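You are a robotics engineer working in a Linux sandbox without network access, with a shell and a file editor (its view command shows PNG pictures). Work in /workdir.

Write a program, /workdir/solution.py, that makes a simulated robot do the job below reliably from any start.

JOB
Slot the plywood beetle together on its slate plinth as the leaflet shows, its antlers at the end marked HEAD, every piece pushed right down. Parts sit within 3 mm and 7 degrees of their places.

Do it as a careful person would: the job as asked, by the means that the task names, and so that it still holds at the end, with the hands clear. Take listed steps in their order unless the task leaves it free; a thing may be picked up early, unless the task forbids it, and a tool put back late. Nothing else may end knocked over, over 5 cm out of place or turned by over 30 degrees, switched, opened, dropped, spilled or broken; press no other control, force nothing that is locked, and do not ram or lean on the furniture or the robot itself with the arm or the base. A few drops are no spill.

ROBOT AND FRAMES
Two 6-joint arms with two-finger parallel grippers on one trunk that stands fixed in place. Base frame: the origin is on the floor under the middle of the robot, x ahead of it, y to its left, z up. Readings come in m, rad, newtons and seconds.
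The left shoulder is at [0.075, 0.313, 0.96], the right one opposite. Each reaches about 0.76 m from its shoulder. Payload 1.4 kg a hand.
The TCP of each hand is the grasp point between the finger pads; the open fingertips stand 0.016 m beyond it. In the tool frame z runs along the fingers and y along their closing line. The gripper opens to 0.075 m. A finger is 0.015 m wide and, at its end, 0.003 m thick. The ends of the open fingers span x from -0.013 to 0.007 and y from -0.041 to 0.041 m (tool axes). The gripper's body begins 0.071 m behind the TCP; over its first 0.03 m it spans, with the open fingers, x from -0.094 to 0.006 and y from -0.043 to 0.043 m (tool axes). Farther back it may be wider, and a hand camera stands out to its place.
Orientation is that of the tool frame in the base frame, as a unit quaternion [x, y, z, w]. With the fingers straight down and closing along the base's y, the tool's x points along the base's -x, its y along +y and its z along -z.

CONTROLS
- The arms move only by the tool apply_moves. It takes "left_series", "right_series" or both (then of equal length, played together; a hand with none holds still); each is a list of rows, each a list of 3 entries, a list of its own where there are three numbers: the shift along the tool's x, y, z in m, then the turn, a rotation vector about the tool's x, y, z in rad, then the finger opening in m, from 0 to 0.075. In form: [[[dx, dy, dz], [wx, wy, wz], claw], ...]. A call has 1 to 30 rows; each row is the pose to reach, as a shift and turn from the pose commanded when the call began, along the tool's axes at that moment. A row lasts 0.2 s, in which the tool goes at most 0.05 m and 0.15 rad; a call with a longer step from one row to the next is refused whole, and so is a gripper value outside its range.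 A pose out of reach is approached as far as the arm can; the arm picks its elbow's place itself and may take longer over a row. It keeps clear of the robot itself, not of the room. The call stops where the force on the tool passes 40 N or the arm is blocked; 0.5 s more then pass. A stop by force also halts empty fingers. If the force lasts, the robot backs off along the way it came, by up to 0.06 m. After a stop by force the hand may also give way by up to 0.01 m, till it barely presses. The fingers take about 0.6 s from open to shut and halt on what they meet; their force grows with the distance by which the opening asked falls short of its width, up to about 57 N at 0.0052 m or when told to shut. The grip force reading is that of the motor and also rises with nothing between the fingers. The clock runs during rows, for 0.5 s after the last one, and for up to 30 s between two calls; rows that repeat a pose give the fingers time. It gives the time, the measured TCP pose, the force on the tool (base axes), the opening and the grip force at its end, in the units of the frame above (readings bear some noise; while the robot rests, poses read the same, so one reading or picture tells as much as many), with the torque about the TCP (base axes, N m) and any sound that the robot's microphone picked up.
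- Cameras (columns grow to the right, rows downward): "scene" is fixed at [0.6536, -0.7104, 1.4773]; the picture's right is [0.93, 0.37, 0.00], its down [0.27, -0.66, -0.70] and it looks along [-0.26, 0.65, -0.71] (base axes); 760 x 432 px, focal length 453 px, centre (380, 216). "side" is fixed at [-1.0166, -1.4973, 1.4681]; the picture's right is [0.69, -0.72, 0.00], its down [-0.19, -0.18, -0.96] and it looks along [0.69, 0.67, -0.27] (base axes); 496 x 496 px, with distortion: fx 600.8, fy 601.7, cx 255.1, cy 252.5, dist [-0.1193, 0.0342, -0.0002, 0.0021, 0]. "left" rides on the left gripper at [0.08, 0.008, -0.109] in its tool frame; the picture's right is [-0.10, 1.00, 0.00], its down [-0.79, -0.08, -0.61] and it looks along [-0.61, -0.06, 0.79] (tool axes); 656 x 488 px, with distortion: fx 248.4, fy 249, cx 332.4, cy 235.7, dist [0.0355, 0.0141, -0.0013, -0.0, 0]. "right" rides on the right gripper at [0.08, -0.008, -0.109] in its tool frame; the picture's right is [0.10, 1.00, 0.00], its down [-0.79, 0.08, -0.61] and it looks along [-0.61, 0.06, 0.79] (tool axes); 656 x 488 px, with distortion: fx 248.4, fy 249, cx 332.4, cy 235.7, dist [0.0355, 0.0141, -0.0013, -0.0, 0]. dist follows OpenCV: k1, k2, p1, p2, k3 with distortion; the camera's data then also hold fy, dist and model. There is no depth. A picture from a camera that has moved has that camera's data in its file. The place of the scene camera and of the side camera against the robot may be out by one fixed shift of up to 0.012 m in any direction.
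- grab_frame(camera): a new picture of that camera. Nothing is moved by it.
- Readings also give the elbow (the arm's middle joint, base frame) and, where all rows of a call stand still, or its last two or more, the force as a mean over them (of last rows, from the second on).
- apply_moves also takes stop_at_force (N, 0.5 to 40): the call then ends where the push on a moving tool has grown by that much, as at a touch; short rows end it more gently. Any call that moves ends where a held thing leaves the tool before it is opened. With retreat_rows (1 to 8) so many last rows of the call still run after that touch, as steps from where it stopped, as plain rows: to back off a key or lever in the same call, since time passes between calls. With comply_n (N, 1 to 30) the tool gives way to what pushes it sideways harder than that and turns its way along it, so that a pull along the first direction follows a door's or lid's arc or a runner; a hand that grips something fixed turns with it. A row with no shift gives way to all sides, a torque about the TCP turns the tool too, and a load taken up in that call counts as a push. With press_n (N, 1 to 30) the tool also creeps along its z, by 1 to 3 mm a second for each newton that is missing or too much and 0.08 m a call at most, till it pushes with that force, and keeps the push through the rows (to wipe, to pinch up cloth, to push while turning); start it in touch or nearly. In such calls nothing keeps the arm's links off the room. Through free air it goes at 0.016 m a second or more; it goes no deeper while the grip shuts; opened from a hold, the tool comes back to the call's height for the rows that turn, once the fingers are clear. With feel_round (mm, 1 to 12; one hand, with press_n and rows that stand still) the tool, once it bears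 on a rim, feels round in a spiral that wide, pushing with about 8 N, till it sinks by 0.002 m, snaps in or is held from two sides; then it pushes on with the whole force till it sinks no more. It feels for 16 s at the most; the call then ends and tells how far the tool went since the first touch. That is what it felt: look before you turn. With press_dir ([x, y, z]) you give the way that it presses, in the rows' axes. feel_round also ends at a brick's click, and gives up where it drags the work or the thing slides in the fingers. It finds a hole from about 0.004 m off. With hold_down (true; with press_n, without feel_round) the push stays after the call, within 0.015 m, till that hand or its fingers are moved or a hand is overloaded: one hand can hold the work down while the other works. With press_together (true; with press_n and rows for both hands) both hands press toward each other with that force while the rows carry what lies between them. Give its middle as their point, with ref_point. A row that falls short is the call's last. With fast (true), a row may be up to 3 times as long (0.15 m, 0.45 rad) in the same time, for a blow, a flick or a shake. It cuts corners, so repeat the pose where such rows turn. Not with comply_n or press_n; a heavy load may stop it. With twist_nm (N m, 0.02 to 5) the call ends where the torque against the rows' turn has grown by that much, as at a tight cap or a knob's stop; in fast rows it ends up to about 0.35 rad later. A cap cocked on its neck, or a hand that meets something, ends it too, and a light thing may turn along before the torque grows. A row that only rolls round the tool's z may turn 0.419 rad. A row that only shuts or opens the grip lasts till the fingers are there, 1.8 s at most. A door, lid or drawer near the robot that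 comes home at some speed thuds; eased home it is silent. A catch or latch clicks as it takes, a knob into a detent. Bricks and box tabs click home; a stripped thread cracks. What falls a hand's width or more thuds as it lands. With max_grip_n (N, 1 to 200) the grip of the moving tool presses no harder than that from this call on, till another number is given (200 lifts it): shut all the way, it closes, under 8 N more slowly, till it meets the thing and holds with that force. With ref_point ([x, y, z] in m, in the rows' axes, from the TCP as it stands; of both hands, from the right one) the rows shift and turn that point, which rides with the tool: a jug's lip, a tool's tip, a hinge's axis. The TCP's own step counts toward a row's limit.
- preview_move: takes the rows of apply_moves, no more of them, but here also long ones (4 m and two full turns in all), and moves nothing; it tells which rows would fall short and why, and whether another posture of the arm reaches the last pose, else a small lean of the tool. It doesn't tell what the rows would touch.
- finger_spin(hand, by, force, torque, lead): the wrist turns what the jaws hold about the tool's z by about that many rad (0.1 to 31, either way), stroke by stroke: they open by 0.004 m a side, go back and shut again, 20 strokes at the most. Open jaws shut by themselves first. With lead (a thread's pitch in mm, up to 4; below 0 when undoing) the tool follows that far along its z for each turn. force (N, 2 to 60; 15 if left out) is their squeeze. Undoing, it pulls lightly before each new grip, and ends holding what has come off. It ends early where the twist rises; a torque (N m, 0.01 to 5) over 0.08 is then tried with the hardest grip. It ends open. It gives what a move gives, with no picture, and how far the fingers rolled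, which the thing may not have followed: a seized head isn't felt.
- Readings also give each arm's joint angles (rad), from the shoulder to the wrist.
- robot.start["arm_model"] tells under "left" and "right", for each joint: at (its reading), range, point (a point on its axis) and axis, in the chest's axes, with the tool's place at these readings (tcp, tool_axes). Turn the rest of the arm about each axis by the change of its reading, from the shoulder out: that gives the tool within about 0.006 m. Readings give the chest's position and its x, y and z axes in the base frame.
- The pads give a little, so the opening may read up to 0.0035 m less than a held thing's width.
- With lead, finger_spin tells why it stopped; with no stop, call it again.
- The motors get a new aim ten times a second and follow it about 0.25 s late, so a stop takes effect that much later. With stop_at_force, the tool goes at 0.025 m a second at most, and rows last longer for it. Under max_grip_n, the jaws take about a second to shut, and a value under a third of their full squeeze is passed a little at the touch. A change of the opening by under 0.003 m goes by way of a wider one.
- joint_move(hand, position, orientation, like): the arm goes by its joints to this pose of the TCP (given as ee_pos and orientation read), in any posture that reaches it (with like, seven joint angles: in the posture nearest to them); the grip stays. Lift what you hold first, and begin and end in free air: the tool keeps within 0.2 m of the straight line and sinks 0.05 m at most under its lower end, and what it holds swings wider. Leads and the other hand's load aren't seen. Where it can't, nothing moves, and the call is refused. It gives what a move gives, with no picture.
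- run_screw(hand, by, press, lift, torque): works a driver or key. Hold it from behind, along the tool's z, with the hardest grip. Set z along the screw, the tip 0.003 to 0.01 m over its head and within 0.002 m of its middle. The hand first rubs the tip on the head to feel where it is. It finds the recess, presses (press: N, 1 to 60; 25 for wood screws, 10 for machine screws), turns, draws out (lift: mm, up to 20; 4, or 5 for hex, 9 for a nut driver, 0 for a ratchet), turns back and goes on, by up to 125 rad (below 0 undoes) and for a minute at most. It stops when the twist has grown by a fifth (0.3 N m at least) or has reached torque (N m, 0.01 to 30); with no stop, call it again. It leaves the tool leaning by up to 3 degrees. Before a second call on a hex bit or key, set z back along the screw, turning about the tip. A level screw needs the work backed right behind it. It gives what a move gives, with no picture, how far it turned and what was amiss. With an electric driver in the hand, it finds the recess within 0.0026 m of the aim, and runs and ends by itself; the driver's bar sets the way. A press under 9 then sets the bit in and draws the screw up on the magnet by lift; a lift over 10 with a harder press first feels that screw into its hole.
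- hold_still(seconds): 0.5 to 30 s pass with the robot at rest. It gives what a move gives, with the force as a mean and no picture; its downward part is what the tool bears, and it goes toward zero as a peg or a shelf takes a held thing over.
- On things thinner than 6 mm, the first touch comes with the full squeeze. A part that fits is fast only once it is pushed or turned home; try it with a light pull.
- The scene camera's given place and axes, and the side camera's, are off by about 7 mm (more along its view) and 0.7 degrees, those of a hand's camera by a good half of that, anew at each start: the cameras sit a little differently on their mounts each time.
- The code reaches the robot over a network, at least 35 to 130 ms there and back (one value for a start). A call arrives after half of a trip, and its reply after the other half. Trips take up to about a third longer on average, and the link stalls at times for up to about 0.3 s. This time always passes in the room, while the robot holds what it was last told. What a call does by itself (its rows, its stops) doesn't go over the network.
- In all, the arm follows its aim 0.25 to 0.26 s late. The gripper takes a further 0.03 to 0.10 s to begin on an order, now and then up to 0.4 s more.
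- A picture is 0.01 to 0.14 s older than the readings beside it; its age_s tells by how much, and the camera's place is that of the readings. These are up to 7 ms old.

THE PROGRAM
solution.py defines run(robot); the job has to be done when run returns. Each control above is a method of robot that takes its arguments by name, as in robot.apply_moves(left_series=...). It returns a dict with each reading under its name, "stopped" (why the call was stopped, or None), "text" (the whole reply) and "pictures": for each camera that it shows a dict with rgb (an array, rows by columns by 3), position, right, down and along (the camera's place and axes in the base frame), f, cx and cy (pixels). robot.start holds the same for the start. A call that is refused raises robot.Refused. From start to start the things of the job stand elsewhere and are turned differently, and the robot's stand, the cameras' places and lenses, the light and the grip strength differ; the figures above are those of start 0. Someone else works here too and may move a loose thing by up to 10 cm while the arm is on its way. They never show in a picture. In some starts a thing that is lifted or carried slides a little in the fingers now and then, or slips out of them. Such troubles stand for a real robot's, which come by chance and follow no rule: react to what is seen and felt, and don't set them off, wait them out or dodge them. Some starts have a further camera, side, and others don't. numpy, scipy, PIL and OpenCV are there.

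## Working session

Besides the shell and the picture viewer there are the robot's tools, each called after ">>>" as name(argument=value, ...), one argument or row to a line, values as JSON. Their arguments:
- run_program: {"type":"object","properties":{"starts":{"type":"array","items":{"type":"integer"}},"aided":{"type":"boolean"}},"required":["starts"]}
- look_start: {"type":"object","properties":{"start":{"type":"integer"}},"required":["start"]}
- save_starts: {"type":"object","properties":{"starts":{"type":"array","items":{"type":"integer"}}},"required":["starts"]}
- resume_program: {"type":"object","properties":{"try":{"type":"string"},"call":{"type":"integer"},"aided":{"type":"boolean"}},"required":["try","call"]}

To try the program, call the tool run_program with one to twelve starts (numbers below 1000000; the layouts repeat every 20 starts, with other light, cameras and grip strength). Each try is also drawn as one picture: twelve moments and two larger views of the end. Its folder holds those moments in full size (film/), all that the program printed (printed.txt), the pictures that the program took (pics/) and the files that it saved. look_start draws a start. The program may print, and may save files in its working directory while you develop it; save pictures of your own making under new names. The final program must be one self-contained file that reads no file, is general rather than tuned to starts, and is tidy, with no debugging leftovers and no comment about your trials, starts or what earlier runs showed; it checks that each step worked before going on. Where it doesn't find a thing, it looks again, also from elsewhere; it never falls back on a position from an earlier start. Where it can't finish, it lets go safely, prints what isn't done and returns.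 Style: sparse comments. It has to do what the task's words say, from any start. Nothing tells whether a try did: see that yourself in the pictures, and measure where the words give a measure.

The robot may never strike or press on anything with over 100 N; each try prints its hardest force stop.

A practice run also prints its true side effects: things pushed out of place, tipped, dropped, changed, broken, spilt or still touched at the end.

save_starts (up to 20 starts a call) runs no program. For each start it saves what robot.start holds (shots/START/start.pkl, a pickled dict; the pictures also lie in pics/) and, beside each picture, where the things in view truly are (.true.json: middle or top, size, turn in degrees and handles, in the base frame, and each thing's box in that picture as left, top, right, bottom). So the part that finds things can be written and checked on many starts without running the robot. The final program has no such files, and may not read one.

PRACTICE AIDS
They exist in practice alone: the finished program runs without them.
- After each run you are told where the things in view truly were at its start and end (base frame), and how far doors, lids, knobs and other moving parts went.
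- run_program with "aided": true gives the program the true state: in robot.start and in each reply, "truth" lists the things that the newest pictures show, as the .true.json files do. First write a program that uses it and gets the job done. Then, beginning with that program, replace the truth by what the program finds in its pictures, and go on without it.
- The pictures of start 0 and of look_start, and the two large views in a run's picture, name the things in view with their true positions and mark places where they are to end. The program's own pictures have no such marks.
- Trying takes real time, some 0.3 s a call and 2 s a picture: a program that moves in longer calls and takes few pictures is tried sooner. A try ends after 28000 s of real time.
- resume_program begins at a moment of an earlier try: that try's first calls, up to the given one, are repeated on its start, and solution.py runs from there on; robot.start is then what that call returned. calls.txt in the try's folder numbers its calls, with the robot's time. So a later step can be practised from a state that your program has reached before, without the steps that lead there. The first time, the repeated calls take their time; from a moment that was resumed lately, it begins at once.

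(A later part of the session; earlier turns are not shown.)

```bash
cd /workdir; cat src/a_base.py src/b_solid.py src/c_view.py src/d_chain.py src/e_kit.py
```

```text
from collections import namedtuple
from copy import copy
from functools import cache
from itertools import permutations

import cv2
import numpy as np
from scipy.linalg import block_diag
from scipy.spatial.transform import Rotation

DEG = np.pi / 180
MM = 1e-3
X, Y, Z = np.eye(3)


def turn(vector):
    return cv2.Rodrigues(np.asarray(vector, float))[0]


def rotvec(R):
    return Rotation.from_matrix(R).as_rotvec()


def frame(R=None, p=(0, 0, 0)):
    T = np.eye(4)
    if R is not None:
        T[:3, :3] = R
    T[:3, 3] = p
    return T


def inv(T):
    return frame(T[:3, :3].T, -T[:3, :3].T @ T[:3, 3])


def carry(T, points):
    return np.asarray(points) @ T[:3, :3].T + T[:3, 3]


def twist(v):
    return frame(turn(v[3:]), v[:3])


def untwist(T):
    return np.r_[T[:3, 3], rotvec(T[:3, :3])]


def shifted(T, d):
    return frame(T[:3, :3], T[:3, 3] + d)


def lifted(T, height):
    return frame(p=Z * height) @ T


def adjoint(T):
    A = np.zeros((6, 6))
    A[:3, :3] = A[3:, 3:] = T[:3, :3]
    x, y, z = T[:3, 3]
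    A[:3, 3:] = np.array([[0, -z, y], [z, 0, -x], [-y, x, 0]]) @ T[:3, :3]
    return A


def spread(mm, degrees):
    return np.r_[np.broadcast_to(mm, 3) * MM, np.broadcast_to(degrees, 3) * DEG]
class Solid:
    """Flat faces with a colour each, and the edges between them."""

    def __init__(self):
        self.faces, self.normal, self.colour, self.edges = [], [], [], []

    def face(self, corners, normal, colour):
        self.faces.append(np.asarray(corners, float))
        self.normal.append(normal)
        self.colour.append(colour)
        return len(self.faces) - 1

    def prism(self, outline, axis, lo, hi, colour, rim=None):
        outline = np.asarray(outline, float)
        nxt = np.roll(outline, -1, 0)
        sense = np.sign((outline[:, 0] * nxt[:, 1] - outline[:, 1] * nxt[:, 0]).sum())
        a, b = (np.insert(outline, axis, h, 1) * MM for h in (lo, hi))
        first = self.face(a, -np.eye(3)[axis], colour)
        self.face(b, np.eye(3)[axis], colour)
        n = len(outline)
        for i in range(n):
            j = (i + 1) % n
            d = sense * (outline[j] - outline[i])
            normal = np.insert([d[1], -d[0]], axis, 0) / np.hypot(*d)
            side = self.face([a[i], a[j], b[j], b[i]], normal, rim or colour)
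            self.edges += [(a[i], a[j], side, first), (b[i], b[j], side, first + 1),
                           (a[j], b[j], side, first + 2 + j)]
        return self

    def box(self, xs, ys, zs, colour, side=None):
        return self.prism(rectangle(xs, ys), 2, *zs, colour, side)

    def loft(self, rings, colour):
        rings = np.asarray(rings, float) * MM
        middle, n, first = rings.mean((0, 1)), rings.shape[1], len(self.faces)
        quads = [[a[i], a[(i + 1) % n], b[(i + 1) % n], b[i]] for a, b in zip(rings, rings[1:]) for i in range(n)]
        for quad in quads + [rings[0], rings[-1]]:
            normal = np.cross(quad[2] - quad[0], quad[3] - quad[1])
            self.face(quad, normal * np.sign(normal @ (np.mean(quad, 0) - middle)) / np.linalg.norm(normal), colour)
        for k, quad in enumerate(quads):
            self.edges.append((quad[1], quad[2], first + k, first + k - k % n + (k + 1) % n))
            if k < n:
                self.edges.append((quad[0], quad[1], first + k, first + len(quads)))
        return self

    def patch(self, outline, axis, at, sign, colour):
        corners = np.insert(np.asarray(outline, float), axis, at + 0.02 * sign, 1) * MM
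        k = self.face(corners, sign * np.eye(3)[axis], colour)
        self.edges += [(a, b, k, k) for a, b in zip(corners, np.roll(corners, -1, 0))]
        return self

    def done(self):
        self.normal = np.array(self.normal, float)
        self.colour = np.array(self.colour, float)
        self.anchor = np.array([f[0] for f in self.faces])
        self.corners = np.vstack(self.faces)
        self.first = np.cumsum([0] + [len(f) for f in self.faces])
        self.a, self.b, self.f0, self.f1 = (np.array(c) for c in zip(*self.edges))
        return self


def rectangle(xs, ys):
    return [(xs[0], ys[0]), (xs[1], ys[0]), (xs[1], ys[1]), (xs[0], ys[1])]
NEAR = 0.015
GAMMA = 2.2


class View:
    """A picture with its camera; all geometry is done in an ideal pinhole image."""

    def __init__(self, picture):
        self.picture = picture
        self.light = cv2.GaussianBlur((picture["rgb"].astype(np.float32) / 255) ** GAMMA, (0, 0), 0.5)
        self.h, self.w = self.light.shape[:2]
        self.dist = np.array(picture.get("dist", np.zeros(5)), float)
        self.f = picture["f"] * (1 + 2.5 * max(self.dist[0], 0))
        self.c = np.array([picture["cx"], picture["cy"]])
        axes = np.array([picture[k] for k in ("right", "down", "along")]).T
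        self.told = frame(Rotation.from_matrix(axes).as_matrix(), picture["position"])
        self.pose = self.told

    def project(self, points):
        return self.f * points[..., :2] / points[..., 2:] + self.c

    def pixel(self, uv):
        x, y = np.moveaxis((uv - self.c) / self.f, -1, 0)
        k1, k2, p1, p2, k3 = self.dist
        r = x * x + y * y
        s = 1 + r * (k1 + r * (k2 + r * k3))
        u = self.picture["f"] * (x * s + 2 * p1 * x * y + p2 * (r + 2 * x * x))
        v = self.picture.get("fy", self.picture["f"]) * (y * s + p1 * (r + 2 * y * y) + 2 * p2 * x * y)
        return np.stack([u, v], -1) + self.c

    def inside(self, uv, margin=2):
        px = self.pixel(uv)
        near = (np.abs(uv - self.c) < (self.w * 0.7, self.h * 0.7)).all(-1)
        return near & (px > margin).all(-1) & (px < (self.w - 1 - margin, self.h - 1 - margin)).all(-1)

    def sample(self, uv):
        px = self.pixel(uv).astype(np.float32)
        return cv2.remap(self.light, px, None, cv2.INTER_CUBIC, borderMode=cv2.BORDER_REPLICATE).clip(0)

    def render(self, bodies):
        """Face number and inverse depth of every pixel, and the colour of every face."""
        ids = np.zeros((self.h, self.w), np.int32)
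        near = np.zeros((self.h, self.w), np.float32)
        xs = ((np.arange(self.w) - self.c[0]) / self.f).astype(np.float32)
        ys = ((np.arange(self.h) - self.c[1]) / self.f).astype(np.float32)
        colours, starts = [np.full((1, 3), np.nan)], [1]
        to_camera = inv(self.pose)
        for body in bodies:
            s, T = body.solid, to_camera @ body.pose
            normal = s.normal @ T[:3, :3].T
            offset = (normal * carry(T, s.anchor)).sum(1)
            corners = carry(T, s.corners)
            for k in np.flatnonzero(offset < -1e-6):
                poly = clip_near(corners[s.first[k]:s.first[k + 1]])
                if poly is None:
                    continue
                uv = self.project(poly)
                u0, v0 = np.maximum(uv.min(0), 0).astype(int)
                u1, v1 = np.minimum(uv.max(0) + 2, (self.w, self.h)).astype(int)
                if u1 <= u0 or v1 <= v0:
                    continue
                mask = np.zeros((v1 - v0, u1 - u0), np.uint8)
                cv2.fillPoly(mask, [np.round((uv - (u0, v0)) * 16).astype(np.int32)], 1, shift=4)
                n = (normal[k] / offset[k]).astype(np.float32)
                w = n[0] * xs[u0:u1] + (n[1] * ys[v0:v1, None] + n[2])
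                w = np.clip(w, 1 / poly[:, 2].max(), 1 / poly[:, 2].min())
                hit = (mask > 0) & (w > near[v0:v1, u0:u1])
                near[v0:v1, u0:u1][hit] = w[hit]
                ids[v0:v1, u0:u1][hit] = starts[-1] + k
            colours.append(s.colour * (0.78 + 0.22 * s.normal @ body.pose[2, :3])[:, None])
            starts.append(starts[-1] + len(s.faces))
        return ids, near, np.vstack(colours), starts

    def edge_points(self, bodies, wanted, step=4.0):
        """Points on the visible edges of the wanted bodies, with the colour step expected there."""
        ids, near, colours, starts = self.render(bodies)
        tone = np.log(colours + 12)
        rows = []
        for index, body in enumerate(bodies):
            if body not in wanted:
                continue
            s, T = body.solid, inv(self.pose) @ body.pose
            front = ((s.normal @ T[:3, :3].T) * carry(T, s.anchor)).sum(1) < 0
            a, b = carry(T, s.a), carry(T, s.b)
            size = np.linalg.norm(b - a, axis=1) * self.f / np.maximum((a[:, 2] + b[:, 2]) / 2, 0.06)
            count = np.where((front[s.f0] | front[s.f1]) & (size > 2.5), np.clip(size // step, 1, 120), 0).astype(int)
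            e = np.repeat(np.arange(len(count)), count)
            t = (np.arange(len(e)) - np.repeat(np.cumsum(count) - count, count) + 0.75) / (count[e] + 0.5)
            P = a[e] + t[:, None] * (b - a)[e]
            keep = P[:, 2] > 2 * NEAR
            e, t, P = e[keep], t[keep], P[keep]
            uv = self.project(P)
            d = (b - a)[e]
            along = d[:, :2] - P[:, :2] * d[:, 2:] / P[:, 2:]
            length = np.linalg.norm(along, axis=1) + 1e-12
            normal = along[:, ::-1] * (1, -1) / length[:, None]
            keep = self.inside(uv, 4) & (uv > 3).all(1) & (uv < (self.w - 4, self.h - 4)).all(1)
            keep &= length * self.f / P[:, 2] > 2.5
            e, t, P, uv, normal = e[keep], t[keep], P[keep], uv[keep], normal[keep]
            side, own, clear = [], False, True
            for sign in (-1.6, 1.6):
                u, v = np.round(uv + sign * normal).astype(int).T
                k = ids[v, u]
                mine = (k == starts[index] + s.f0[e]) | (k == starts[index] + s.f1[e])
                same = (k >= starts[index]) & (k < starts[index + 1])
                slack = np.where(same, 0.008, 0.003)
                own, clear = own | mine, clear & (mine | (near[v, u] * (P[:, 2] - slack) < 1))
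                side.append(k)
            jump = tone[side[1]] - tone[side[0]]
            keep = own & clear & (side[0] != side[1]) & ~(np.linalg.norm(jump, axis=1) < 0.16)
            local = s.a[e] + t[:, None] * (s.b - s.a)[e]
            rows.append([c[keep] for c in (np.full(len(e), index), local, uv, normal, jump, e, t)])
        return [np.concatenate(c) for c in zip(*rows)]

    def candidates(self, uv, normal, jump, reach, scale=1.0):
        """Up to five picture edges along each normal: their offsets and how well they match."""
        n = int(reach / scale) + 5
        s = np.arange(-n, n + 1) * scale
        line = uv[:, None] + s[:, None] * normal[:, None]
        across = normal[:, None, ::-1] * (1.2, -1.2)
        profile = sum(self.sample(line + k * across) for k in (-1, 0, 1)) / 3
        tone = np.log(255 * profile ** (1 / GAMMA) + 12)
        slope = tone[:, 2:] - tone[:, :-2]
        slope -= 0.4 * slope.mean(2, keepdims=True)
        known = np.isfinite(jump[:, 0])
        want = np.nan_to_num(jump - 0.4 * jump.mean(1, keepdims=True))
        strength = np.linalg.norm(want, axis=1)
        size = np.linalg.norm(slope, axis=2) + 1e-6
        agree = np.einsum("nsc,nc->ns", slope, want) / size / (strength[:, None] + 1e-6)
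        agree = np.where(known[:, None], agree.clip(0) ** 2, 0.4)
        score = size * agree * self.inside(line[:, 1:-1])
        peak = np.zeros_like(score)
        peak[:, 3:-3] = score[:, 3:-3] * (score[:, 3:-3] >= score[:, 2:-4]) * (score[:, 3:-3] > score[:, 4:-2])
        k = np.argsort(-peak, 1)[:, :5]
        row = np.arange(len(k))[:, None]
        value = peak[row, k]
        k = k.clip(3, score.shape[1] - 4)
        rise = profile[:, 2:] - profile[:, :-2]
        g = np.stack([(rise[row, k + j] * rise[row, k]).sum(-1) for j in range(-3, 4)], -1)
        top = 1 + g[..., 1:6].argmax(-1)[..., None]
        lo, mid, hi = (np.take_along_axis(g, top + j, -1)[..., 0] for j in (-1, 0, 1))
        fine = (0.5 * (hi - lo) / np.maximum(2 * mid - lo - hi, 1e-6)).clip(-1, 1)
        offset = (k + top[..., 0] - 3 + fine + 1 - n) * scale
        level = 0.10 + 0.15 * np.where(known, strength, 0.4)[:, None]
        return offset, value ** 2 / (value ** 2 + level ** 2)


def clip_near(poly):
    ahead = poly[:, 2] > NEAR
    if ahead.all() or not ahead.any():
        return poly if ahead.all() else None
    out = []
    for a, b in zip(poly, np.roll(poly, -1, 0)):
        if a[2] > NEAR:
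            out.append(a)
        if (a[2] > NEAR) != (b[2] > NEAR):
            out.append(a + (b - a) * (NEAR - a[2]) / (b[2] - a[2]))
    return np.array(out)
def spin(axis, angle):
    T = np.zeros(np.shape(angle) + (4, 4))
    i, j = (axis + 1) % 3, (axis + 2) % 3
    T[..., axis, axis] = T[..., 3, 3] = 1
    T[..., i, i] = T[..., j, j] = np.cos(angle)
    T[..., j, i] = np.sin(angle)
    T[..., i, j] = -np.sin(angle)
    return T


class Chain:
    """Closed-form kinematics of one arm: azimuth, three pitches, wrist yaw and roll."""

    AXES = (2, 1, 1, 1, 2, 0)

    def __init__(self, start, side):
        model = start["arm_model"][side]
        self.real = [i for i, axis in enumerate(model["axis"]) if np.any(axis)]
        chest = frame(np.array(start["chest axes"]).T, start["chest position"])
        point = carry(chest, model["point"])[self.real]
        axis = (np.array(model["axis"]) @ chest[:3, :3].T)[self.real]
        tool = chest @ frame(Rotation.from_matrix(np.array(model["tool_axes"]).T).as_matrix(), model["tcp"])
        wrist = point[5] + axis[5] * ((point[4] - point[5]) @ axis[5])
        self.upper, self.fore, self.link = np.linalg.norm(np.diff([*point[1:4], wrist], axis=0), axis=1)
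        self.root = np.r_[point[0, :2], point[1, 2]]
        self.out = np.linalg.norm(point[1] - self.root)
        self.wrist = carry(inv(tool), wrist)
        self.tool = frame(np.array([-Z, Y, X]).T) @ frame(p=-self.wrist)
        self.steps = [self.root, self.out * X, self.upper * X, self.fore * X, self.link * X, 0 * X]
        self.sign = np.ones(6)
        home = self.solve(tool)[0]
        own = [T[:3, k] for T, k in zip(self.frames(home), self.AXES)]
        self.sign = np.sign((own * axis).sum(1))
        self.zero = home - self.sign * np.array(model["at"])[self.real]
        self.limits = np.sort(self.zero[:, None] + self.sign[:, None] * np.array(model["range"])[self.real], 1)
        self.limits[2, 0] = max(self.limits[2, 0], 0.03)

    def frames(self, q):
        T, out = np.eye(4), []
        for k, (step, axis) in enumerate(zip(self.steps, self.AXES)):
            T = T @ frame(p=step) @ spin(axis, q[..., k])
            out.append(T)
        return out

    def pose(self, q):
        return self.frames(q)[-1] @ self.tool

    def solve(self, T):
        """Joint angles for tool poses, and how far inside the arm's stretch they lie."""
        wrist = T[..., :3, :3] @ self.wrist + T[..., :3, 3] - self.root
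        azimuth = np.arctan2(wrist[..., 1], wrist[..., 0])
        R = (spin(2, -azimuth) @ T)[..., :3, :3]
        pitch = np.arctan2(-R[..., 2, 2], R[..., 0, 2])
        yaw = np.arcsin(R[..., 1, 2].clip(-1, 1))
        roll = np.arctan2(R[..., 1, 0], R[..., 1, 1])
        r = np.hypot(wrist[..., 0], wrist[..., 1]) - self.out - self.link * np.cos(pitch)
        h = wrist[..., 2] + self.link * np.sin(pitch)
        a, b, d = self.upper, self.fore, np.hypot(r, h)
        elbow = np.arccos(((d * d - a * a - b * b) / (2 * a * b)).clip(-1, 1))
        shoulder = np.arctan2(-h, r) - np.arctan2(b * np.sin(elbow), a + b * np.cos(elbow))
        return np.stack([azimuth, shoulder, elbow, pitch - shoulder - elbow, yaw, roll], -1), a + b - d

    def slack(self, q):
        return np.minimum(q - self.limits[:, 0], self.limits[:, 1] - q).min(-1)

    def jacobian(self, q):
        frames = self.frames(q)
        tip = (frames[-1] @ self.tool)[:3, 3]
        return np.array([np.r_[np.cross(T[:3, k], tip - T[:3, 3]), T[:3, k]] for T, k in zip(frames, self.AXES)]).T

    def load(self, q):
        """Rough gravity torque on each joint."""
        frames = self.frames(q)
        masses = ((1, 0.13, 1.4), (2, 0.12, 1.0), (4, 0, 0.8), (5, 0.08, 0.8))
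        return np.array([sum(9.81 * kg * np.cross(Z, carry(frames[i], along * X) - T[:3, 3]) @ T[:3, axis]
                             for i, along, kg in masses if i >= j) for j, (T, axis) in enumerate(zip(frames, self.AXES))])
# The kit, in mm. A piece's frame: x along it, y through the sheet, z up from its lower edge.
SLOT, CHAMFER, HALF = 3.3, 1.6, 3
BENCH_HEIGHT = 0.74
FIELD = 40
PLINTH_TOP, HOLE_DEPTH, BOARD_TOP = 12, 10.3, 6
LEG_STATIONS = (-70, -14, 70)
BENCH, BURNT, BIRCH, GRIPPER = (165, 170, 160), (95, 62, 40), (225, 195, 140), (55, 50, 48)
SLATE, HOLE, BOARD = (128, 125, 130), (15, 15, 18), (190, 150, 95)


def slot(x, mouth, floor):
    lip = mouth + np.sign(floor - mouth) * CHAMFER
    half = [(SLOT, floor), (SLOT, lip), (SLOT + CHAMFER, mouth)]
    return [(x - u, z) for u, z in half[::-1]] + [(x + u, z) for u, z in half]


def mirrored(half):
    return half + [(-x, z) for x, z in half[::-1] if x]


def dome(a, b, notch=()):
    arc = [(a * np.cos(t), 8 + b * np.sin(t)) for t in np.arange(8) * np.pi / 16]
    if notch:
        arc = [p for p in arc if p[0] > notch[0][0] + 1] + notch + [p for p in arc if p[0] < notch[-1][0] - 1]
    return mirrored(slot(0, 0, 12)[3:] + [(a - 3, 0)] + arc + [(0, 8 + b)])


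def spine_outline():
    mouths = (44, 46, 52, 55, 62, 64, 62, 55, 46)
    below = [p for x in LEG_STATIONS for p in slot(x, 0, 10)]
    above = [p for i, mouth in enumerate(mouths) for p in slot(28 * i - 112, mouth, 34)]
    return [(-108, 0)] + below + [(104, 0), (126, 22), (124, 40)] + above[::-1] + [(-126, 36), (-124, 14)]


class Kind:
    def __init__(self, outline, colour, spots=(), symmetric=True):
        self.outline, self.symmetric = np.array(outline, float), symmetric
        self.height = self.outline[:, 1].max()
        solid = Solid().prism(outline, 1, -HALF, HALF, colour, BURNT)
        ring = np.exp(0.2j * np.pi * np.arange(10))
        for x, z, radius, tint in spots:
            for sign in (-1, 1):
                solid.patch(np.c_[x + radius * ring.real, z + radius * ring.imag], 1, sign * HALF, sign, tint)
        self.solid = solid.done()
        self.length = np.ptp(self.outline[:, 0])
        mask = np.zeros((2 * (70 + 2 * FIELD), 2 * (260 + 2 * FIELD)), np.uint8)
        cv2.fillPoly(mask, [np.round(32 * (self.outline + (130 + FIELD, FIELD))).astype(np.int32)], 1, shift=4)
        self.field = (cv2.distanceTransform(1 - mask, cv2.DIST_L2, 5) - cv2.distanceTransform(mask, cv2.DIST_L2, 5)) / 2
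        rim = np.vstack([np.linspace(a, b, int(np.linalg.norm(b - a) / 4) + 1, endpoint=False)
                         for a, b in zip(self.outline, np.roll(self.outline, -1, 0))])
        self.rim = np.vstack([np.insert(rim, 1, y, 1) for y in (-HALF, HALF)]) * MM

    def outside(self, x, z):
        """Signed distance from the outline, in mm."""
        i = np.clip(2 * (z + FIELD) + 0.5, 0, self.field.shape[0] - 1).astype(int)
        j = np.clip(2 * (x + 130 + FIELD) + 0.5, 0, self.field.shape[1] - 1).astype(int)
        return self.field[i, j]

    def distance(self, points):
        x, y, z = points.T / MM
        a, b = self.outside(x, z), np.abs(y) - HALF
        return (np.hypot(a.clip(0), b.clip(0)) + np.maximum(a, b).clip(None, 0)) * MM


KINDS = {
    "leg arch": Kind(mirrored([(24, 30), (46, 40), (55, 12), (55, 1.6), (56.6, 0), (65.4, 0), (67, 1.6), (67, 12),
                               (54, 57), (22, 50)] + slot(0, 50, 40)[:2:-1]), (62, 44, 32)),
    "spine": Kind(spine_outline(), BIRCH, symmetric=False),
    "large rib": Kind(dome(52, 48, slot(27, 45.8, 32)[:2:-1] + slot(27, 51.3, 32)[2::-1]), (200, 60, 35)),
    "middle rib": Kind(dome(40, 39), (225, 135, 35)),
    "neck shield": Kind(dome(36, 37), (58, 48, 40)),
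    "tail rib": Kind(dome(26, 30), (60, 105, 185)),
    "antlers": Kind(mirrored(slot(0, 0, 12)[3:] + [(16, 0), (20, 16), (33, 28), (37, 46), (29, 62), (17, 69), (26, 52),
                                                   (18, 49), (25, 42), (21, 34), (12, 36)]), BIRCH),
    "head piece": Kind(dome(24, 30), (85, 140, 60), [(x, 24, 5.5, (225, 220, 205)) for x in (-11, 11)]),
    "wing case": Kind(mirrored(slot(0, 0, 12)[3:] + slot(28, 0, 12) + [(48, 0), (47, 22), (36, 38), (16, 46)]),
                      (200, 55, 30), [(x, z, 4.7, (45, 25, 20)) for x, z in mirrored([(29, 23), (9.6, 34), (0, 21)])]),
    "name plate": Kind(mirrored([(33.4, 0), (35, 1.6), (35, 34), (31, 38)]), BIRCH),
}

# Each rack: the size of its board, and per groove the piece, its middle and the length of the rails.
RACKS = [
    ((270, 262), [("leg arch", x, 54, 145) for x in (-110, -40, 30)] + [("spine", 105, -1, 200)]
     + [("name plate", -110, -81, 75)] + [("wing case", x, -81, 90) for x in (-40, 30)]),
    ((270, 235), [("middle rib", x, -52.5, 80) for x in (-110, -55)] + [("large rib", x, -52.5, 80) for x in (0, 55, 110)]
     + [(name, x, 67.5, 56) for name, x in (("head piece", -85), ("tail rib", -20), ("neck shield", 45), ("antlers", 110))]),
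]


def seat(x, y, z, across):
    return frame(turn(Z * np.pi / 2 * across), np.array([x, y, PLINTH_TOP - HOLE_DEPTH + z]) * MM)


# The leaflet's steps: every piece with its seat on the plinth, whose HEAD end is at -x.
STEPS = [
    [("leg arch", seat(x, 0, 0, True)) for x in LEG_STATIONS],
    [("spine", seat(0, 0, 30, False))],
    [("large rib", seat(x, 0, 52, True)) for x in (0, 28, 56)],
    [("middle rib", seat(x, 0, 52, True)) for x in (-28, 84)],
    [("neck shield", seat(-56, 0, 52, True)), ("tail rib", seat(112, 0, 52, True))],
    [("antlers", seat(-112, 0, 52, True)), ("head piece", seat(-84, 0, 52, True))],
    [("wing case", seat(28, y, 72, False)) for y in (-27, 27)],
    [("name plate", seat(28, -71, 0, False))],
]
PLINTH_SIZE = (260, 170)
HOLES = [(x, y, 7, 13.2) for x in LEG_STATIONS for y in (-61, 61)] + [(28, -71, 71, 7)]


def centred(x, y, length, width):
    return (x - length / 2, x + length / 2), (y - width / 2, y + width / 2)


def plinth_solid():
    solid = Solid().box(*centred(0, 0, *PLINTH_SIZE), (0, PLINTH_TOP), SLATE, (95, 92, 97))
    for hole in HOLES:
        solid.patch(rectangle(*centred(*hole)), 2, PLINTH_TOP, 1, HOLE)
    return solid.done()


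def rack_solid(size, grooves):
    solid = Solid().box(*centred(0, 0, *size), (0, BOARD_TOP), BOARD, (150, 115, 70))
    for _, x, y, length in grooves:
        for side in (-6.7, 6.7):
            solid.box(*centred(x + side, y, 6, length), (BOARD_TOP, BOARD_TOP + 10.3), (205, 170, 115), (165, 130, 80))
    return solid.done()


# Sections of a finger along the tool's z: its thickness and its extent in x.
FINGER = np.array([(16, 3.1, 5.9, -4.4), (4, 4, 7.4, -15.7), (-16, 5.4, 10, -28.7), (-58, 16.6, 15.4, -54.9),
                   (-70, 16, 17, -69)])


def finger_solid(side, pad=0.0):
    rings = [[(a + pad, 0, z), (a + pad, side * (t + pad), z), (b - pad, side * (t + pad), z), (b - pad, 0, z)]
             for z, t, a, b in FINGER + np.outer(np.arange(len(FINGER)) == 0, (pad, 0, 0, 0))]
    return Solid().loft(rings, GRIPPER).done()
```

```bash
cd /workdir; cat src/f_belief.py src/g_hand.py
```

```text
class Node:
    """A frame that rides on another one; the belief holds how far it is off its nominal place."""

    def __init__(self, belief, parent, local, sd, solid=None, name=""):
        self.belief, self.solid, self.name = belief, solid, name
        self.at = belief.grow(np.ones(6))
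        belief.nodes.append(self)
        self.put(parent, local, sd)

    def put(self, parent, local, sd, pose=None):
        self.parent, self.local = parent, local
        off = 0 if pose is None else untwist(inv(parent.pose @ local) @ pose)
        self.belief.reset(self.at, sd, off)

    def loosen(self, sd):
        self.belief.P[self.at, self.at] += np.diag(sd ** 2)

    @property
    def off(self):
        return self.belief.x[self.at]

    @property
    def sd(self):
        return np.sqrt(np.diag(self.belief.P)[self.at])

    def support(self):
        return self.parent.pose @ self.local, self.parent.motion.copy()

    def refresh(self):
        nominal, self.motion = self.support()
        self.pose = nominal @ twist(self.off)
        self.motion[:, self.at] += adjoint(frame(nominal[:3, :3], self.pose[:3, 3]))


class Room:
    parent, pose = None, np.eye(4)

    def __init__(self, size):
        self.motion = np.zeros((6, size))


class Belief:
    """One Gaussian over the errors of the arms and of all poses, updated by matching edges."""

    SIZE = 200

    def __init__(self):
        self.x, self.P = np.zeros(self.SIZE), np.zeros((self.SIZE, self.SIZE))
        self.room, self.nodes, self.used = Room(self.SIZE), [], 0
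        self.rng = np.random.default_rng(0)

    def grow(self, sd, mean=0):
        at = slice(self.used, self.used + len(sd))
        self.used = at.stop
        self.x[at], self.P[at, at] = mean, np.diag(np.square(sd))
        return at

    def reset(self, at, sd, mean=0):
        self.P[at], self.P[:, at] = 0, 0
        self.x[at], self.P[at, at] = mean, np.diag(sd ** 2)
        self.refresh()

    def fade(self, at, keep, sd):
        self.x[at] *= keep
        self.P[at] *= keep
        self.P[:, at] *= keep
        self.P[at, at] += np.diag((1 - keep ** 2) * sd ** 2)

    def refresh(self, x=None):
        if x is not None:
            self.x = x.copy()
        done, todo = {self.room}, self.nodes
        while todo:
            for node in todo:
                if node.parent in done:
                    node.refresh()
                    done.add(node)
            todo = [node for node in todo if node not in done]

    def supposing(self, camera, body, pose):
        """The likeliest state in which the camera sees the body as if it stood at this pose."""
        A = adjoint(inv(body.pose)) @ (body.motion - camera.motion)
        S = A @ self.P @ A.T + np.diag(spread((1, 1, 30), (8, 8, 0.5)) ** 2)
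        return self.x + self.P @ A.T @ np.linalg.solve(S, untwist(inv(body.pose) @ pose))

    def draw(self, scale=1.0):
        values, vectors = np.linalg.eigh(self.P)
        return self.x + scale * vectors @ (np.sqrt(values.clip(0)) * self.rng.normal(size=self.SIZE))

    def match(self, view, camera, bodies, wanted, start=None, blur=10.0):
        """Fit the state to one picture, without taking the result over."""
        prior, result = self.x, Match(self.x, self.P)
        x = prior if start is None else start
        for _ in range(5):
            self.refresh(x)
            view.pose = camera.pose
            index, local, uv, normal, jump = view.edge_points(bodies, wanted)[:5]
            if len(index) < 12:
                break
            seen, first, group = np.unique(index, return_index=True, return_inverse=True)
            seen = [bodies[i] for i in seen]
            world = np.vstack([carry(b.pose, p) for b, p in zip(seen, np.split(local, first[1:]))])
            P = carry(inv(view.pose), world)
            g = view.f / P[:, 2:] * np.c_[normal, -(normal * P[:, :2]).sum(1) / P[:, 2]] @ view.pose[:3, :3].T
            rows = np.c_[g, np.cross(world, g)]
            outer = rows[:, :, None] * rows[:, None, :]
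            A = np.vstack([b.motion - camera.motion for b in seen])
            PA = self.P @ A.T
            S = A @ PA + block_diag(*[adjoint(b.pose) * EDGE_BIAS ** 2 @ adjoint(b.pose).T for b in seen])
            own = np.array([S[k:k + 6, k:k + 6] for k in range(0, len(S), 6)])
            width = np.clip(1.3 * np.sqrt((outer * own[group]).sum((1, 2)) + 0.5), 0.7, blur)
            blur = width.max()
            offset, quality = view.candidates(uv, normal, jump, 2 * blur + 2, 2.0 if blur > 5 else 1.0)
            y0, y = A @ (prior - x), np.zeros(len(S))
            for shrink in (1, 1, 0.8, 0.8, 0.65, 0.5, 0.5, 0.4, 0.4, 0.4):
                s = np.maximum(width * shrink, 0.65)
                miss = offset - (rows * y.reshape(-1, 6)[group]).sum(1)[:, None]
                w = quality * np.exp(-0.5 * (miss / s[:, None]) ** 2)
                w /= w.sum(1, keepdims=True) + 0.3
                trust = 1 / (0.25 + 1.0 * s * s)
                H = block_diag(*np.add.reduceat(outer * (trust * w.sum(1))[:, None, None], first))
                b = np.add.reduceat(rows * (trust * (w * offset).sum(1))[:, None], first).ravel()
                gain = np.eye(len(S)) + H @ S
                pull = np.linalg.solve(gain, b - H @ y0)
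                y = y0 + S @ pull
            x = prior + PA @ pull
            if blur < 1.8:
                hits = np.add.reduceat(w.sum(1), first)
                result = Match(x, self.P - PA @ np.linalg.solve(gain, H) @ PA.T, pull @ S @ pull,
                               dict(zip(seen, zip(hits, np.bincount(group)))))
                break
            blur = max(0.45 * blur, 1.5)
        self.refresh(prior)
        return result

    def accept(self, match):
        self.P = (match.P + match.P.T) / 2
        self.refresh(match.x)


class Match:
    def __init__(self, x, P, strain=0.0, edges=None):
        self.x, self.P, self.edges = x, P, edges or {}
        self.score = sum(hits - 0.28 * count for hits, count in self.edges.values()) - strain / 2

    def count(self, *bodies):
        return sum(self.edges.get(body, (0, 0))[1] for body in bodies)

    def share(self, *bodies):
        return sum(self.edges.get(body, (0, 0))[0] for body in bodies) / max(self.count(*bodies), 1)


EDGE_BIAS = spread(0.12, 0.08)
DOWN = np.diag([-1.0, 1.0, -1.0])
WIDE = 0.075
DRIFT = spread(0.5, 0.15)
FRICTION = np.array([4.5, 12.5, 9.5, 7.2, 7.5, 7.0]) * 1e-3
STIFFNESS = np.array([80, 80, 80, 10, 10, 10])
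DRIFT_LIMIT = spread(5, 0.8)
RUN_IN = np.array([10, 15, 15, 15, 15, 15]) * 1e-3
STEP, TWIST = 0.04, 0.12
PALM = Solid().box((-96, 22), (-70, 70), (-170, -62), GRIPPER).done()
# Balls round the gripper and its camera, in the tool frame: middle and radius.
BALLS = np.array([(-5, 0, 0, 25), (-20, 0, -40, 45), (-40, 0, -95, 65), (-40, 0, -160, 55), (30, 0, -120, 40),
                  (80, 0, -118, 35)]) * MM


def between(a, b, step, least=1):
    d = untwist(inv(a) @ b)
    n = max(int(max(np.linalg.norm(d[:3]), 0.2 * np.linalg.norm(d[3:])) / step + 0.9), least)
    return [a @ twist(d * k / n) for k in range(1, n + 1)]


class Slipped(Exception):
    """A piece has left the fingers that held it."""


class Fixed:
    """A solid that is carried along by a frame."""

    def __init__(self, parent, solid):
        self.parent, self.solid, self.local = parent, solid, np.eye(4)

    @property
    def pose(self):
        return self.parent.pose @ self.local

    @property
    def motion(self):
        return self.parent.motion


class Tool(Node):
    """The true tool frame: the reading, corrected for base tilt, joint offsets, sag and backlash."""

    def __init__(self, belief, chain, q):
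        self.chain, self.q, self.lean = chain, q, np.zeros(6)
        self.errors = belief.grow(np.r_[15, 15, 15, 35, 25, 50, 1, 1.5, 6, 6, [0.7] * 6] * 1e-3,
                                  np.r_[[0] * 6, 1, 0, 10, 4, -3, [-0.8] * 5] * 1e-3)
        base = Node(belief, belief.room, frame(p=chain.root), spread(4, 1))
        super().__init__(belief, base, inv(base.local), DRIFT)

    def terms(self, q, lean):
        return np.hstack([np.eye(6), np.diag(self.chain.load(q))[:, 1:5], np.diag(lean)])

    def support(self):
        T, motion = super().support()
        B = self.terms(self.q, self.lean)
        frames = [T @ F for F in self.chain.frames(self.q + B @ self.belief.x[self.errors])]
        axes = np.array([F[:3, k] for F, k in zip(frames, self.chain.AXES)])
        motion[:, self.errors] += np.hstack([np.cross([F[:3, 3] for F in frames], axes), axes]).T @ B
        return frames[-1] @ self.chain.tool, motion

    def joints_for(self, poses, lean=np.zeros(6)):
        """The readings at which the tool truly has these poses, and the stretch left."""
        q, spare = self.chain.solve(inv(self.parent.pose @ self.local) @ poses @ inv(twist(self.off)))
        shift = self.terms(np.reshape(q, (-1, 6))[-1], lean) @ self.belief.x[self.errors]
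        return q - shift, spare

    def pose_for(self, q):
        shift = self.terms(np.reshape(q, (-1, 6))[-1], np.zeros(6)) @ self.belief.x[self.errors]
        return self.parent.pose @ self.local @ self.chain.pose(q + shift) @ twist(self.off)


class Hand:
    def __init__(self, robot, belief, side):
        self.robot, self.belief, self.side = robot, belief, side
        self.outward = 1 if side == "left" else -1
        self.chain = Chain(robot.start, side)
        read = self.read_pose(robot.start)
        self.tool = Tool(belief, self.chain, self.chain.solve(read)[0])
        self.camera = Node(belief, self.tool, inv(read) @ View(robot.start["pictures"][side]).told,
                           spread((2.5, 2.5, 5), 0.5))
        self.fingers = [Fixed(self.tool, finger_solid(s)) for s in (-1, 1)]
        self.masks = [Fixed(self.tool, finger_solid(s, 1.5)) for s in (-1, 1)]
        self.palm = Fixed(self.tool, PALM)
        self.command = self.aim = self.tool.q
        self.drift, self.synced = np.zeros(6), False
        self.opening, self.piece, self.other = min(robot.start[side + "_width"], WIDE), None, None
        self.take(robot.start)

    @property
    def q(self):
        return self.tool.q

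    @property
    def pose(self):
        return self.tool.pose

    def read_pose(self, reply):
        return frame(Rotation.from_quat(reply[self.side + "_orientation"]).as_matrix(), reply[self.side + "_ee_pos"])

    def take(self, reply):
        before = self.chain.pose(self.q)
        read = self.read_pose(reply)
        moved = np.linalg.norm(untwist(inv(before) @ read) * np.repeat([1, 0.2], 3))
        self.tool.q = self.chain.solve(read)[0]
        self.tool.lean = np.tanh((self.command - self.q) / (0.5 * FRICTION))
        self.belief.fade(self.tool.at, np.exp(-moved / 0.15 - min(moved / 0.02, 0.1)), DRIFT)
        self.belief.refresh()
        self.width, self.force = reply[self.side + "_width"], np.array(reply[self.side + "_ft_force"])
        self.angles = list(reply[self.side + "_joint angles"])
        gap = max(self.width, 2 * HALF * MM if self.piece and self.opening < self.width else 0)
        for pair in (self.fingers, self.masks):
            for finger, s in zip(pair, (-1, 1)):
                finger.local = frame(p=s * gap / 2 * Y)

    def call(self, control, **arguments):
        """Use a control of the robot. An arm at rest creeps, so both take the new readings."""
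        reply = getattr(self.robot, control)(**arguments)
        for hand in (self, self.other):
            hand.take(reply)
        return reply

    def sync(self):
        """Rows count from the commanded pose, which no reading tells; a move to a named pose makes it known."""
        q, pose = self.q, self.chain.pose(self.q)
        try:
            reply = self.call("joint_move", hand=self.side, position=pose[:3, 3].tolist(), like=self.angles,
                              orientation=Rotation.from_matrix(pose[:3, :3]).as_quat().tolist())
        except self.robot.Refused:
            return
        self.command, self.synced = q, not reply["stopped"]

    def send(self, commands, opening=None, **options):
        """Play joint-space commands as rows; False if a call ended early."""
        if opening is not None:
            self.opening = float(np.clip(opening, 0, WIDE))
        commands = list(commands)
        while commands:
            origin, rows = self.chain.pose(self.command), []
            while commands and len(rows) < 30:
                pose, last = self.chain.pose(commands[0]), self.chain.pose(self.command)
                step = untwist(inv(last) @ pose)
                excess = max(np.linalg.norm(step[:3]) / 0.047, np.linalg.norm(step[3:]) / 0.14)
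                self.command = commands.pop(0) if excess < 1 else (self.command + commands[0]) / 2 \
                    if excess < 1.8 else self.command + (commands[0] - self.command) * 0.8 / excess
                row = untwist(inv(origin) @ self.chain.pose(self.command))
                rows.append([row[:3].tolist(), row[3:].tolist(), self.opening])
            reply = self.call("apply_moves", **{self.side + "_series": rows}, **options)
            cut = reply["stopped"] or "as far as the arm can" in reply["text"]
            if cut:
                self.command, self.aim, self.synced = self.q, self.q, False
            if self.piece and not self.opening and self.width < 0.002:
                raise Slipped(self)
            if cut:
                return False
        return True

    def follow(self, path, rest=0, onward=False, **options):
        """Run through joint readings, leading each joint by its friction."""
        last, commands = self.aim if onward else self.q, []
        lead = self.command - last
        for q in path:
            moving = np.abs(q - last) > 0.15 * FRICTION
            lead = np.where(moving, FRICTION * np.sign(q - last), lead.clip(-FRICTION, FRICTION))
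            last = np.where(moving, q, last)
            commands.append(q + lead)
        self.aim = path[-1]
        return self.send(commands + commands[-1:] * rest, **options)

    def line(self, pose, step=STEP, **options):
        lean = np.tanh((self.tool.joints_for(pose)[0] - self.q) / FRICTION)
        return self.follow(self.tool.joints_for(np.array(between(self.pose, pose, step)), lean)[0], **options)

    def aiming(self, poses, lean):
        """Joint readings for these poses, less the error with which the arm has lately arrived."""
        shift, spin_ = -self.drift.reshape(2, 3) @ turn(Z * self.q[0]).T
        return self.tool.joints_for(np.array([frame(turn(spin_) @ T[:3, :3], T[:3, 3] + shift) for T in poses]), lean)[0]

    def approach(self, start, goal, end=None, **options):
        """Go from start to goal, and on to end, with every joint running steadily one way so that its lag repeats."""
        a, b = self.aiming([start, goal], 0 * self.q)
        sense = np.where(b - a < -0.001, -1, 1)
        extra = sense * (RUN_IN - np.abs(b - a)).clip(0)
        run, on = between(start, goal, 0.005, 4), between(goal, end, 0.003) if end is not None else []
        path = self.aiming([start, *run, *on], sense)
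        path[:len(run) + 1] -= np.outer(np.linspace(len(run) / 4, 0, len(run) + 1).clip(0, 1), extra)
        back = self.tool.joints_for(np.array(between(self.pose, start, 0.01)))[0][:-1]
        return self.follow([*back, path[0], *path], rest=1, **options)

    def go_on(self, pose):
        """Continue an approach from where it was aimed."""
        end = self.aiming([pose], self.tool.lean)[0]
        rows = len(between(self.chain.pose(self.aim), self.chain.pose(end), 0.004))
        return self.follow(np.linspace(self.aim, end, rows + 1)[1:], rest=1, onward=True)

    def learn(self, shift, spin_=(0, 0, 0)):
        """Take over part of the error with which the last approach ended."""
        gain = 0.8 if np.linalg.norm(shift) > 0.0012 else 0.4
        miss = np.array([gain * shift, 0.5 * np.array(spin_)]) @ turn(Z * self.q[0])
        self.drift = (self.drift + miss.ravel()).clip(-DRIFT_LIMIT, DRIFT_LIMIT)

    def wind(self, force, point):
        """How far the soft joints must be wound up to bear on a point with a force."""
        return self.chain.jacobian(self.q).T @ np.r_[force, np.cross(point - self.pose[:3, 3], force)] / STIFFNESS

    def nearby(self, poses):
        q = self.tool.joints_for(np.array([self.pose, *poses]))[0]
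        return self.q + q[1:] - q[0]

    def push(self, force, point, sink=0.0):
        wind = self.wind(force, point)
        command = self.nearby([lifted(self.pose, -sink)])[0] + wind + FRICTION * np.tanh(wind / FRICTION)
        return self.send([*np.linspace(self.command, command, 5)[1:], command])

    def wiggle(self, force, point, middle, swing):
        """Bear on a point and twist to and fro about the upright through it."""
        angles = middle + swing * np.sin(np.arange(11) * np.pi / 5)
        poses = frame(p=point) @ spin(2, angles) @ frame(p=-point) @ lifted(self.pose, -0.002)
        return self.follow(self.nearby(poses) + self.wind(force, point), onward=True)

    def ease(self):
        self.aim = self.q
        return self.send(np.linspace(self.command, self.q, 3)[[1, 2, 2]])

    def balls(self, q):
        """Middles and radii of balls that cover the arm."""
        frames = self.chain.frames(q)
        joints = [T[..., None, :3, 3] for T in frames[1:5]]
        steps = np.linspace(0, 1, 5)[1:, None]
        tool = frames[-1] @ self.chain.tool
        gripper = BALLS[:, :3] @ np.swapaxes(tool[..., :3, :3], -1, -2) + tool[..., None, :3, 3]
        links = [a + steps * (b - a) for a, b in zip(joints[:2], joints[1:])] + [joints[3]]
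        return np.concatenate(links + [gripper], -2), np.r_[[0.055] * 9, BALLS[:, 3]]

    def gap(self, q, other, other_q=None):
        """How far the arm at these joint angles stays from the other one."""
        (a, ra), (b, rb) = self.balls(q), other.balls(other.q if other_q is None else other_q)
        return (np.linalg.norm(a[..., :, None, :] - b[..., None, :, :], axis=-1) - ra[:, None] - rb).min((-1, -2))

    def arc(self, a, b):
        poses = self.chain.pose(np.linspace(a, b, 9))
        steps = np.array([untwist(inv(u) @ v) for u, v in zip(poses, poses[1:])])
        n = 8 * max(np.linalg.norm(steps[:, :3], axis=1).max() / STEP, np.linalg.norm(steps[:, 3:], axis=1).max() / TWIST)
        return np.linspace(a, b, int(n) + 2)[1:]

    def swing(self, *stops, **options):
        if not self.synced:
            self.sync()
        stops = [self.q, *stops]
        return self.follow(np.vstack([self.arc(a, b) for a, b in zip(stops, stops[1:])]), **options)

    def grip(self, opening, rows=3, **options):
        return self.send([self.command] * rows, opening, **options)
```

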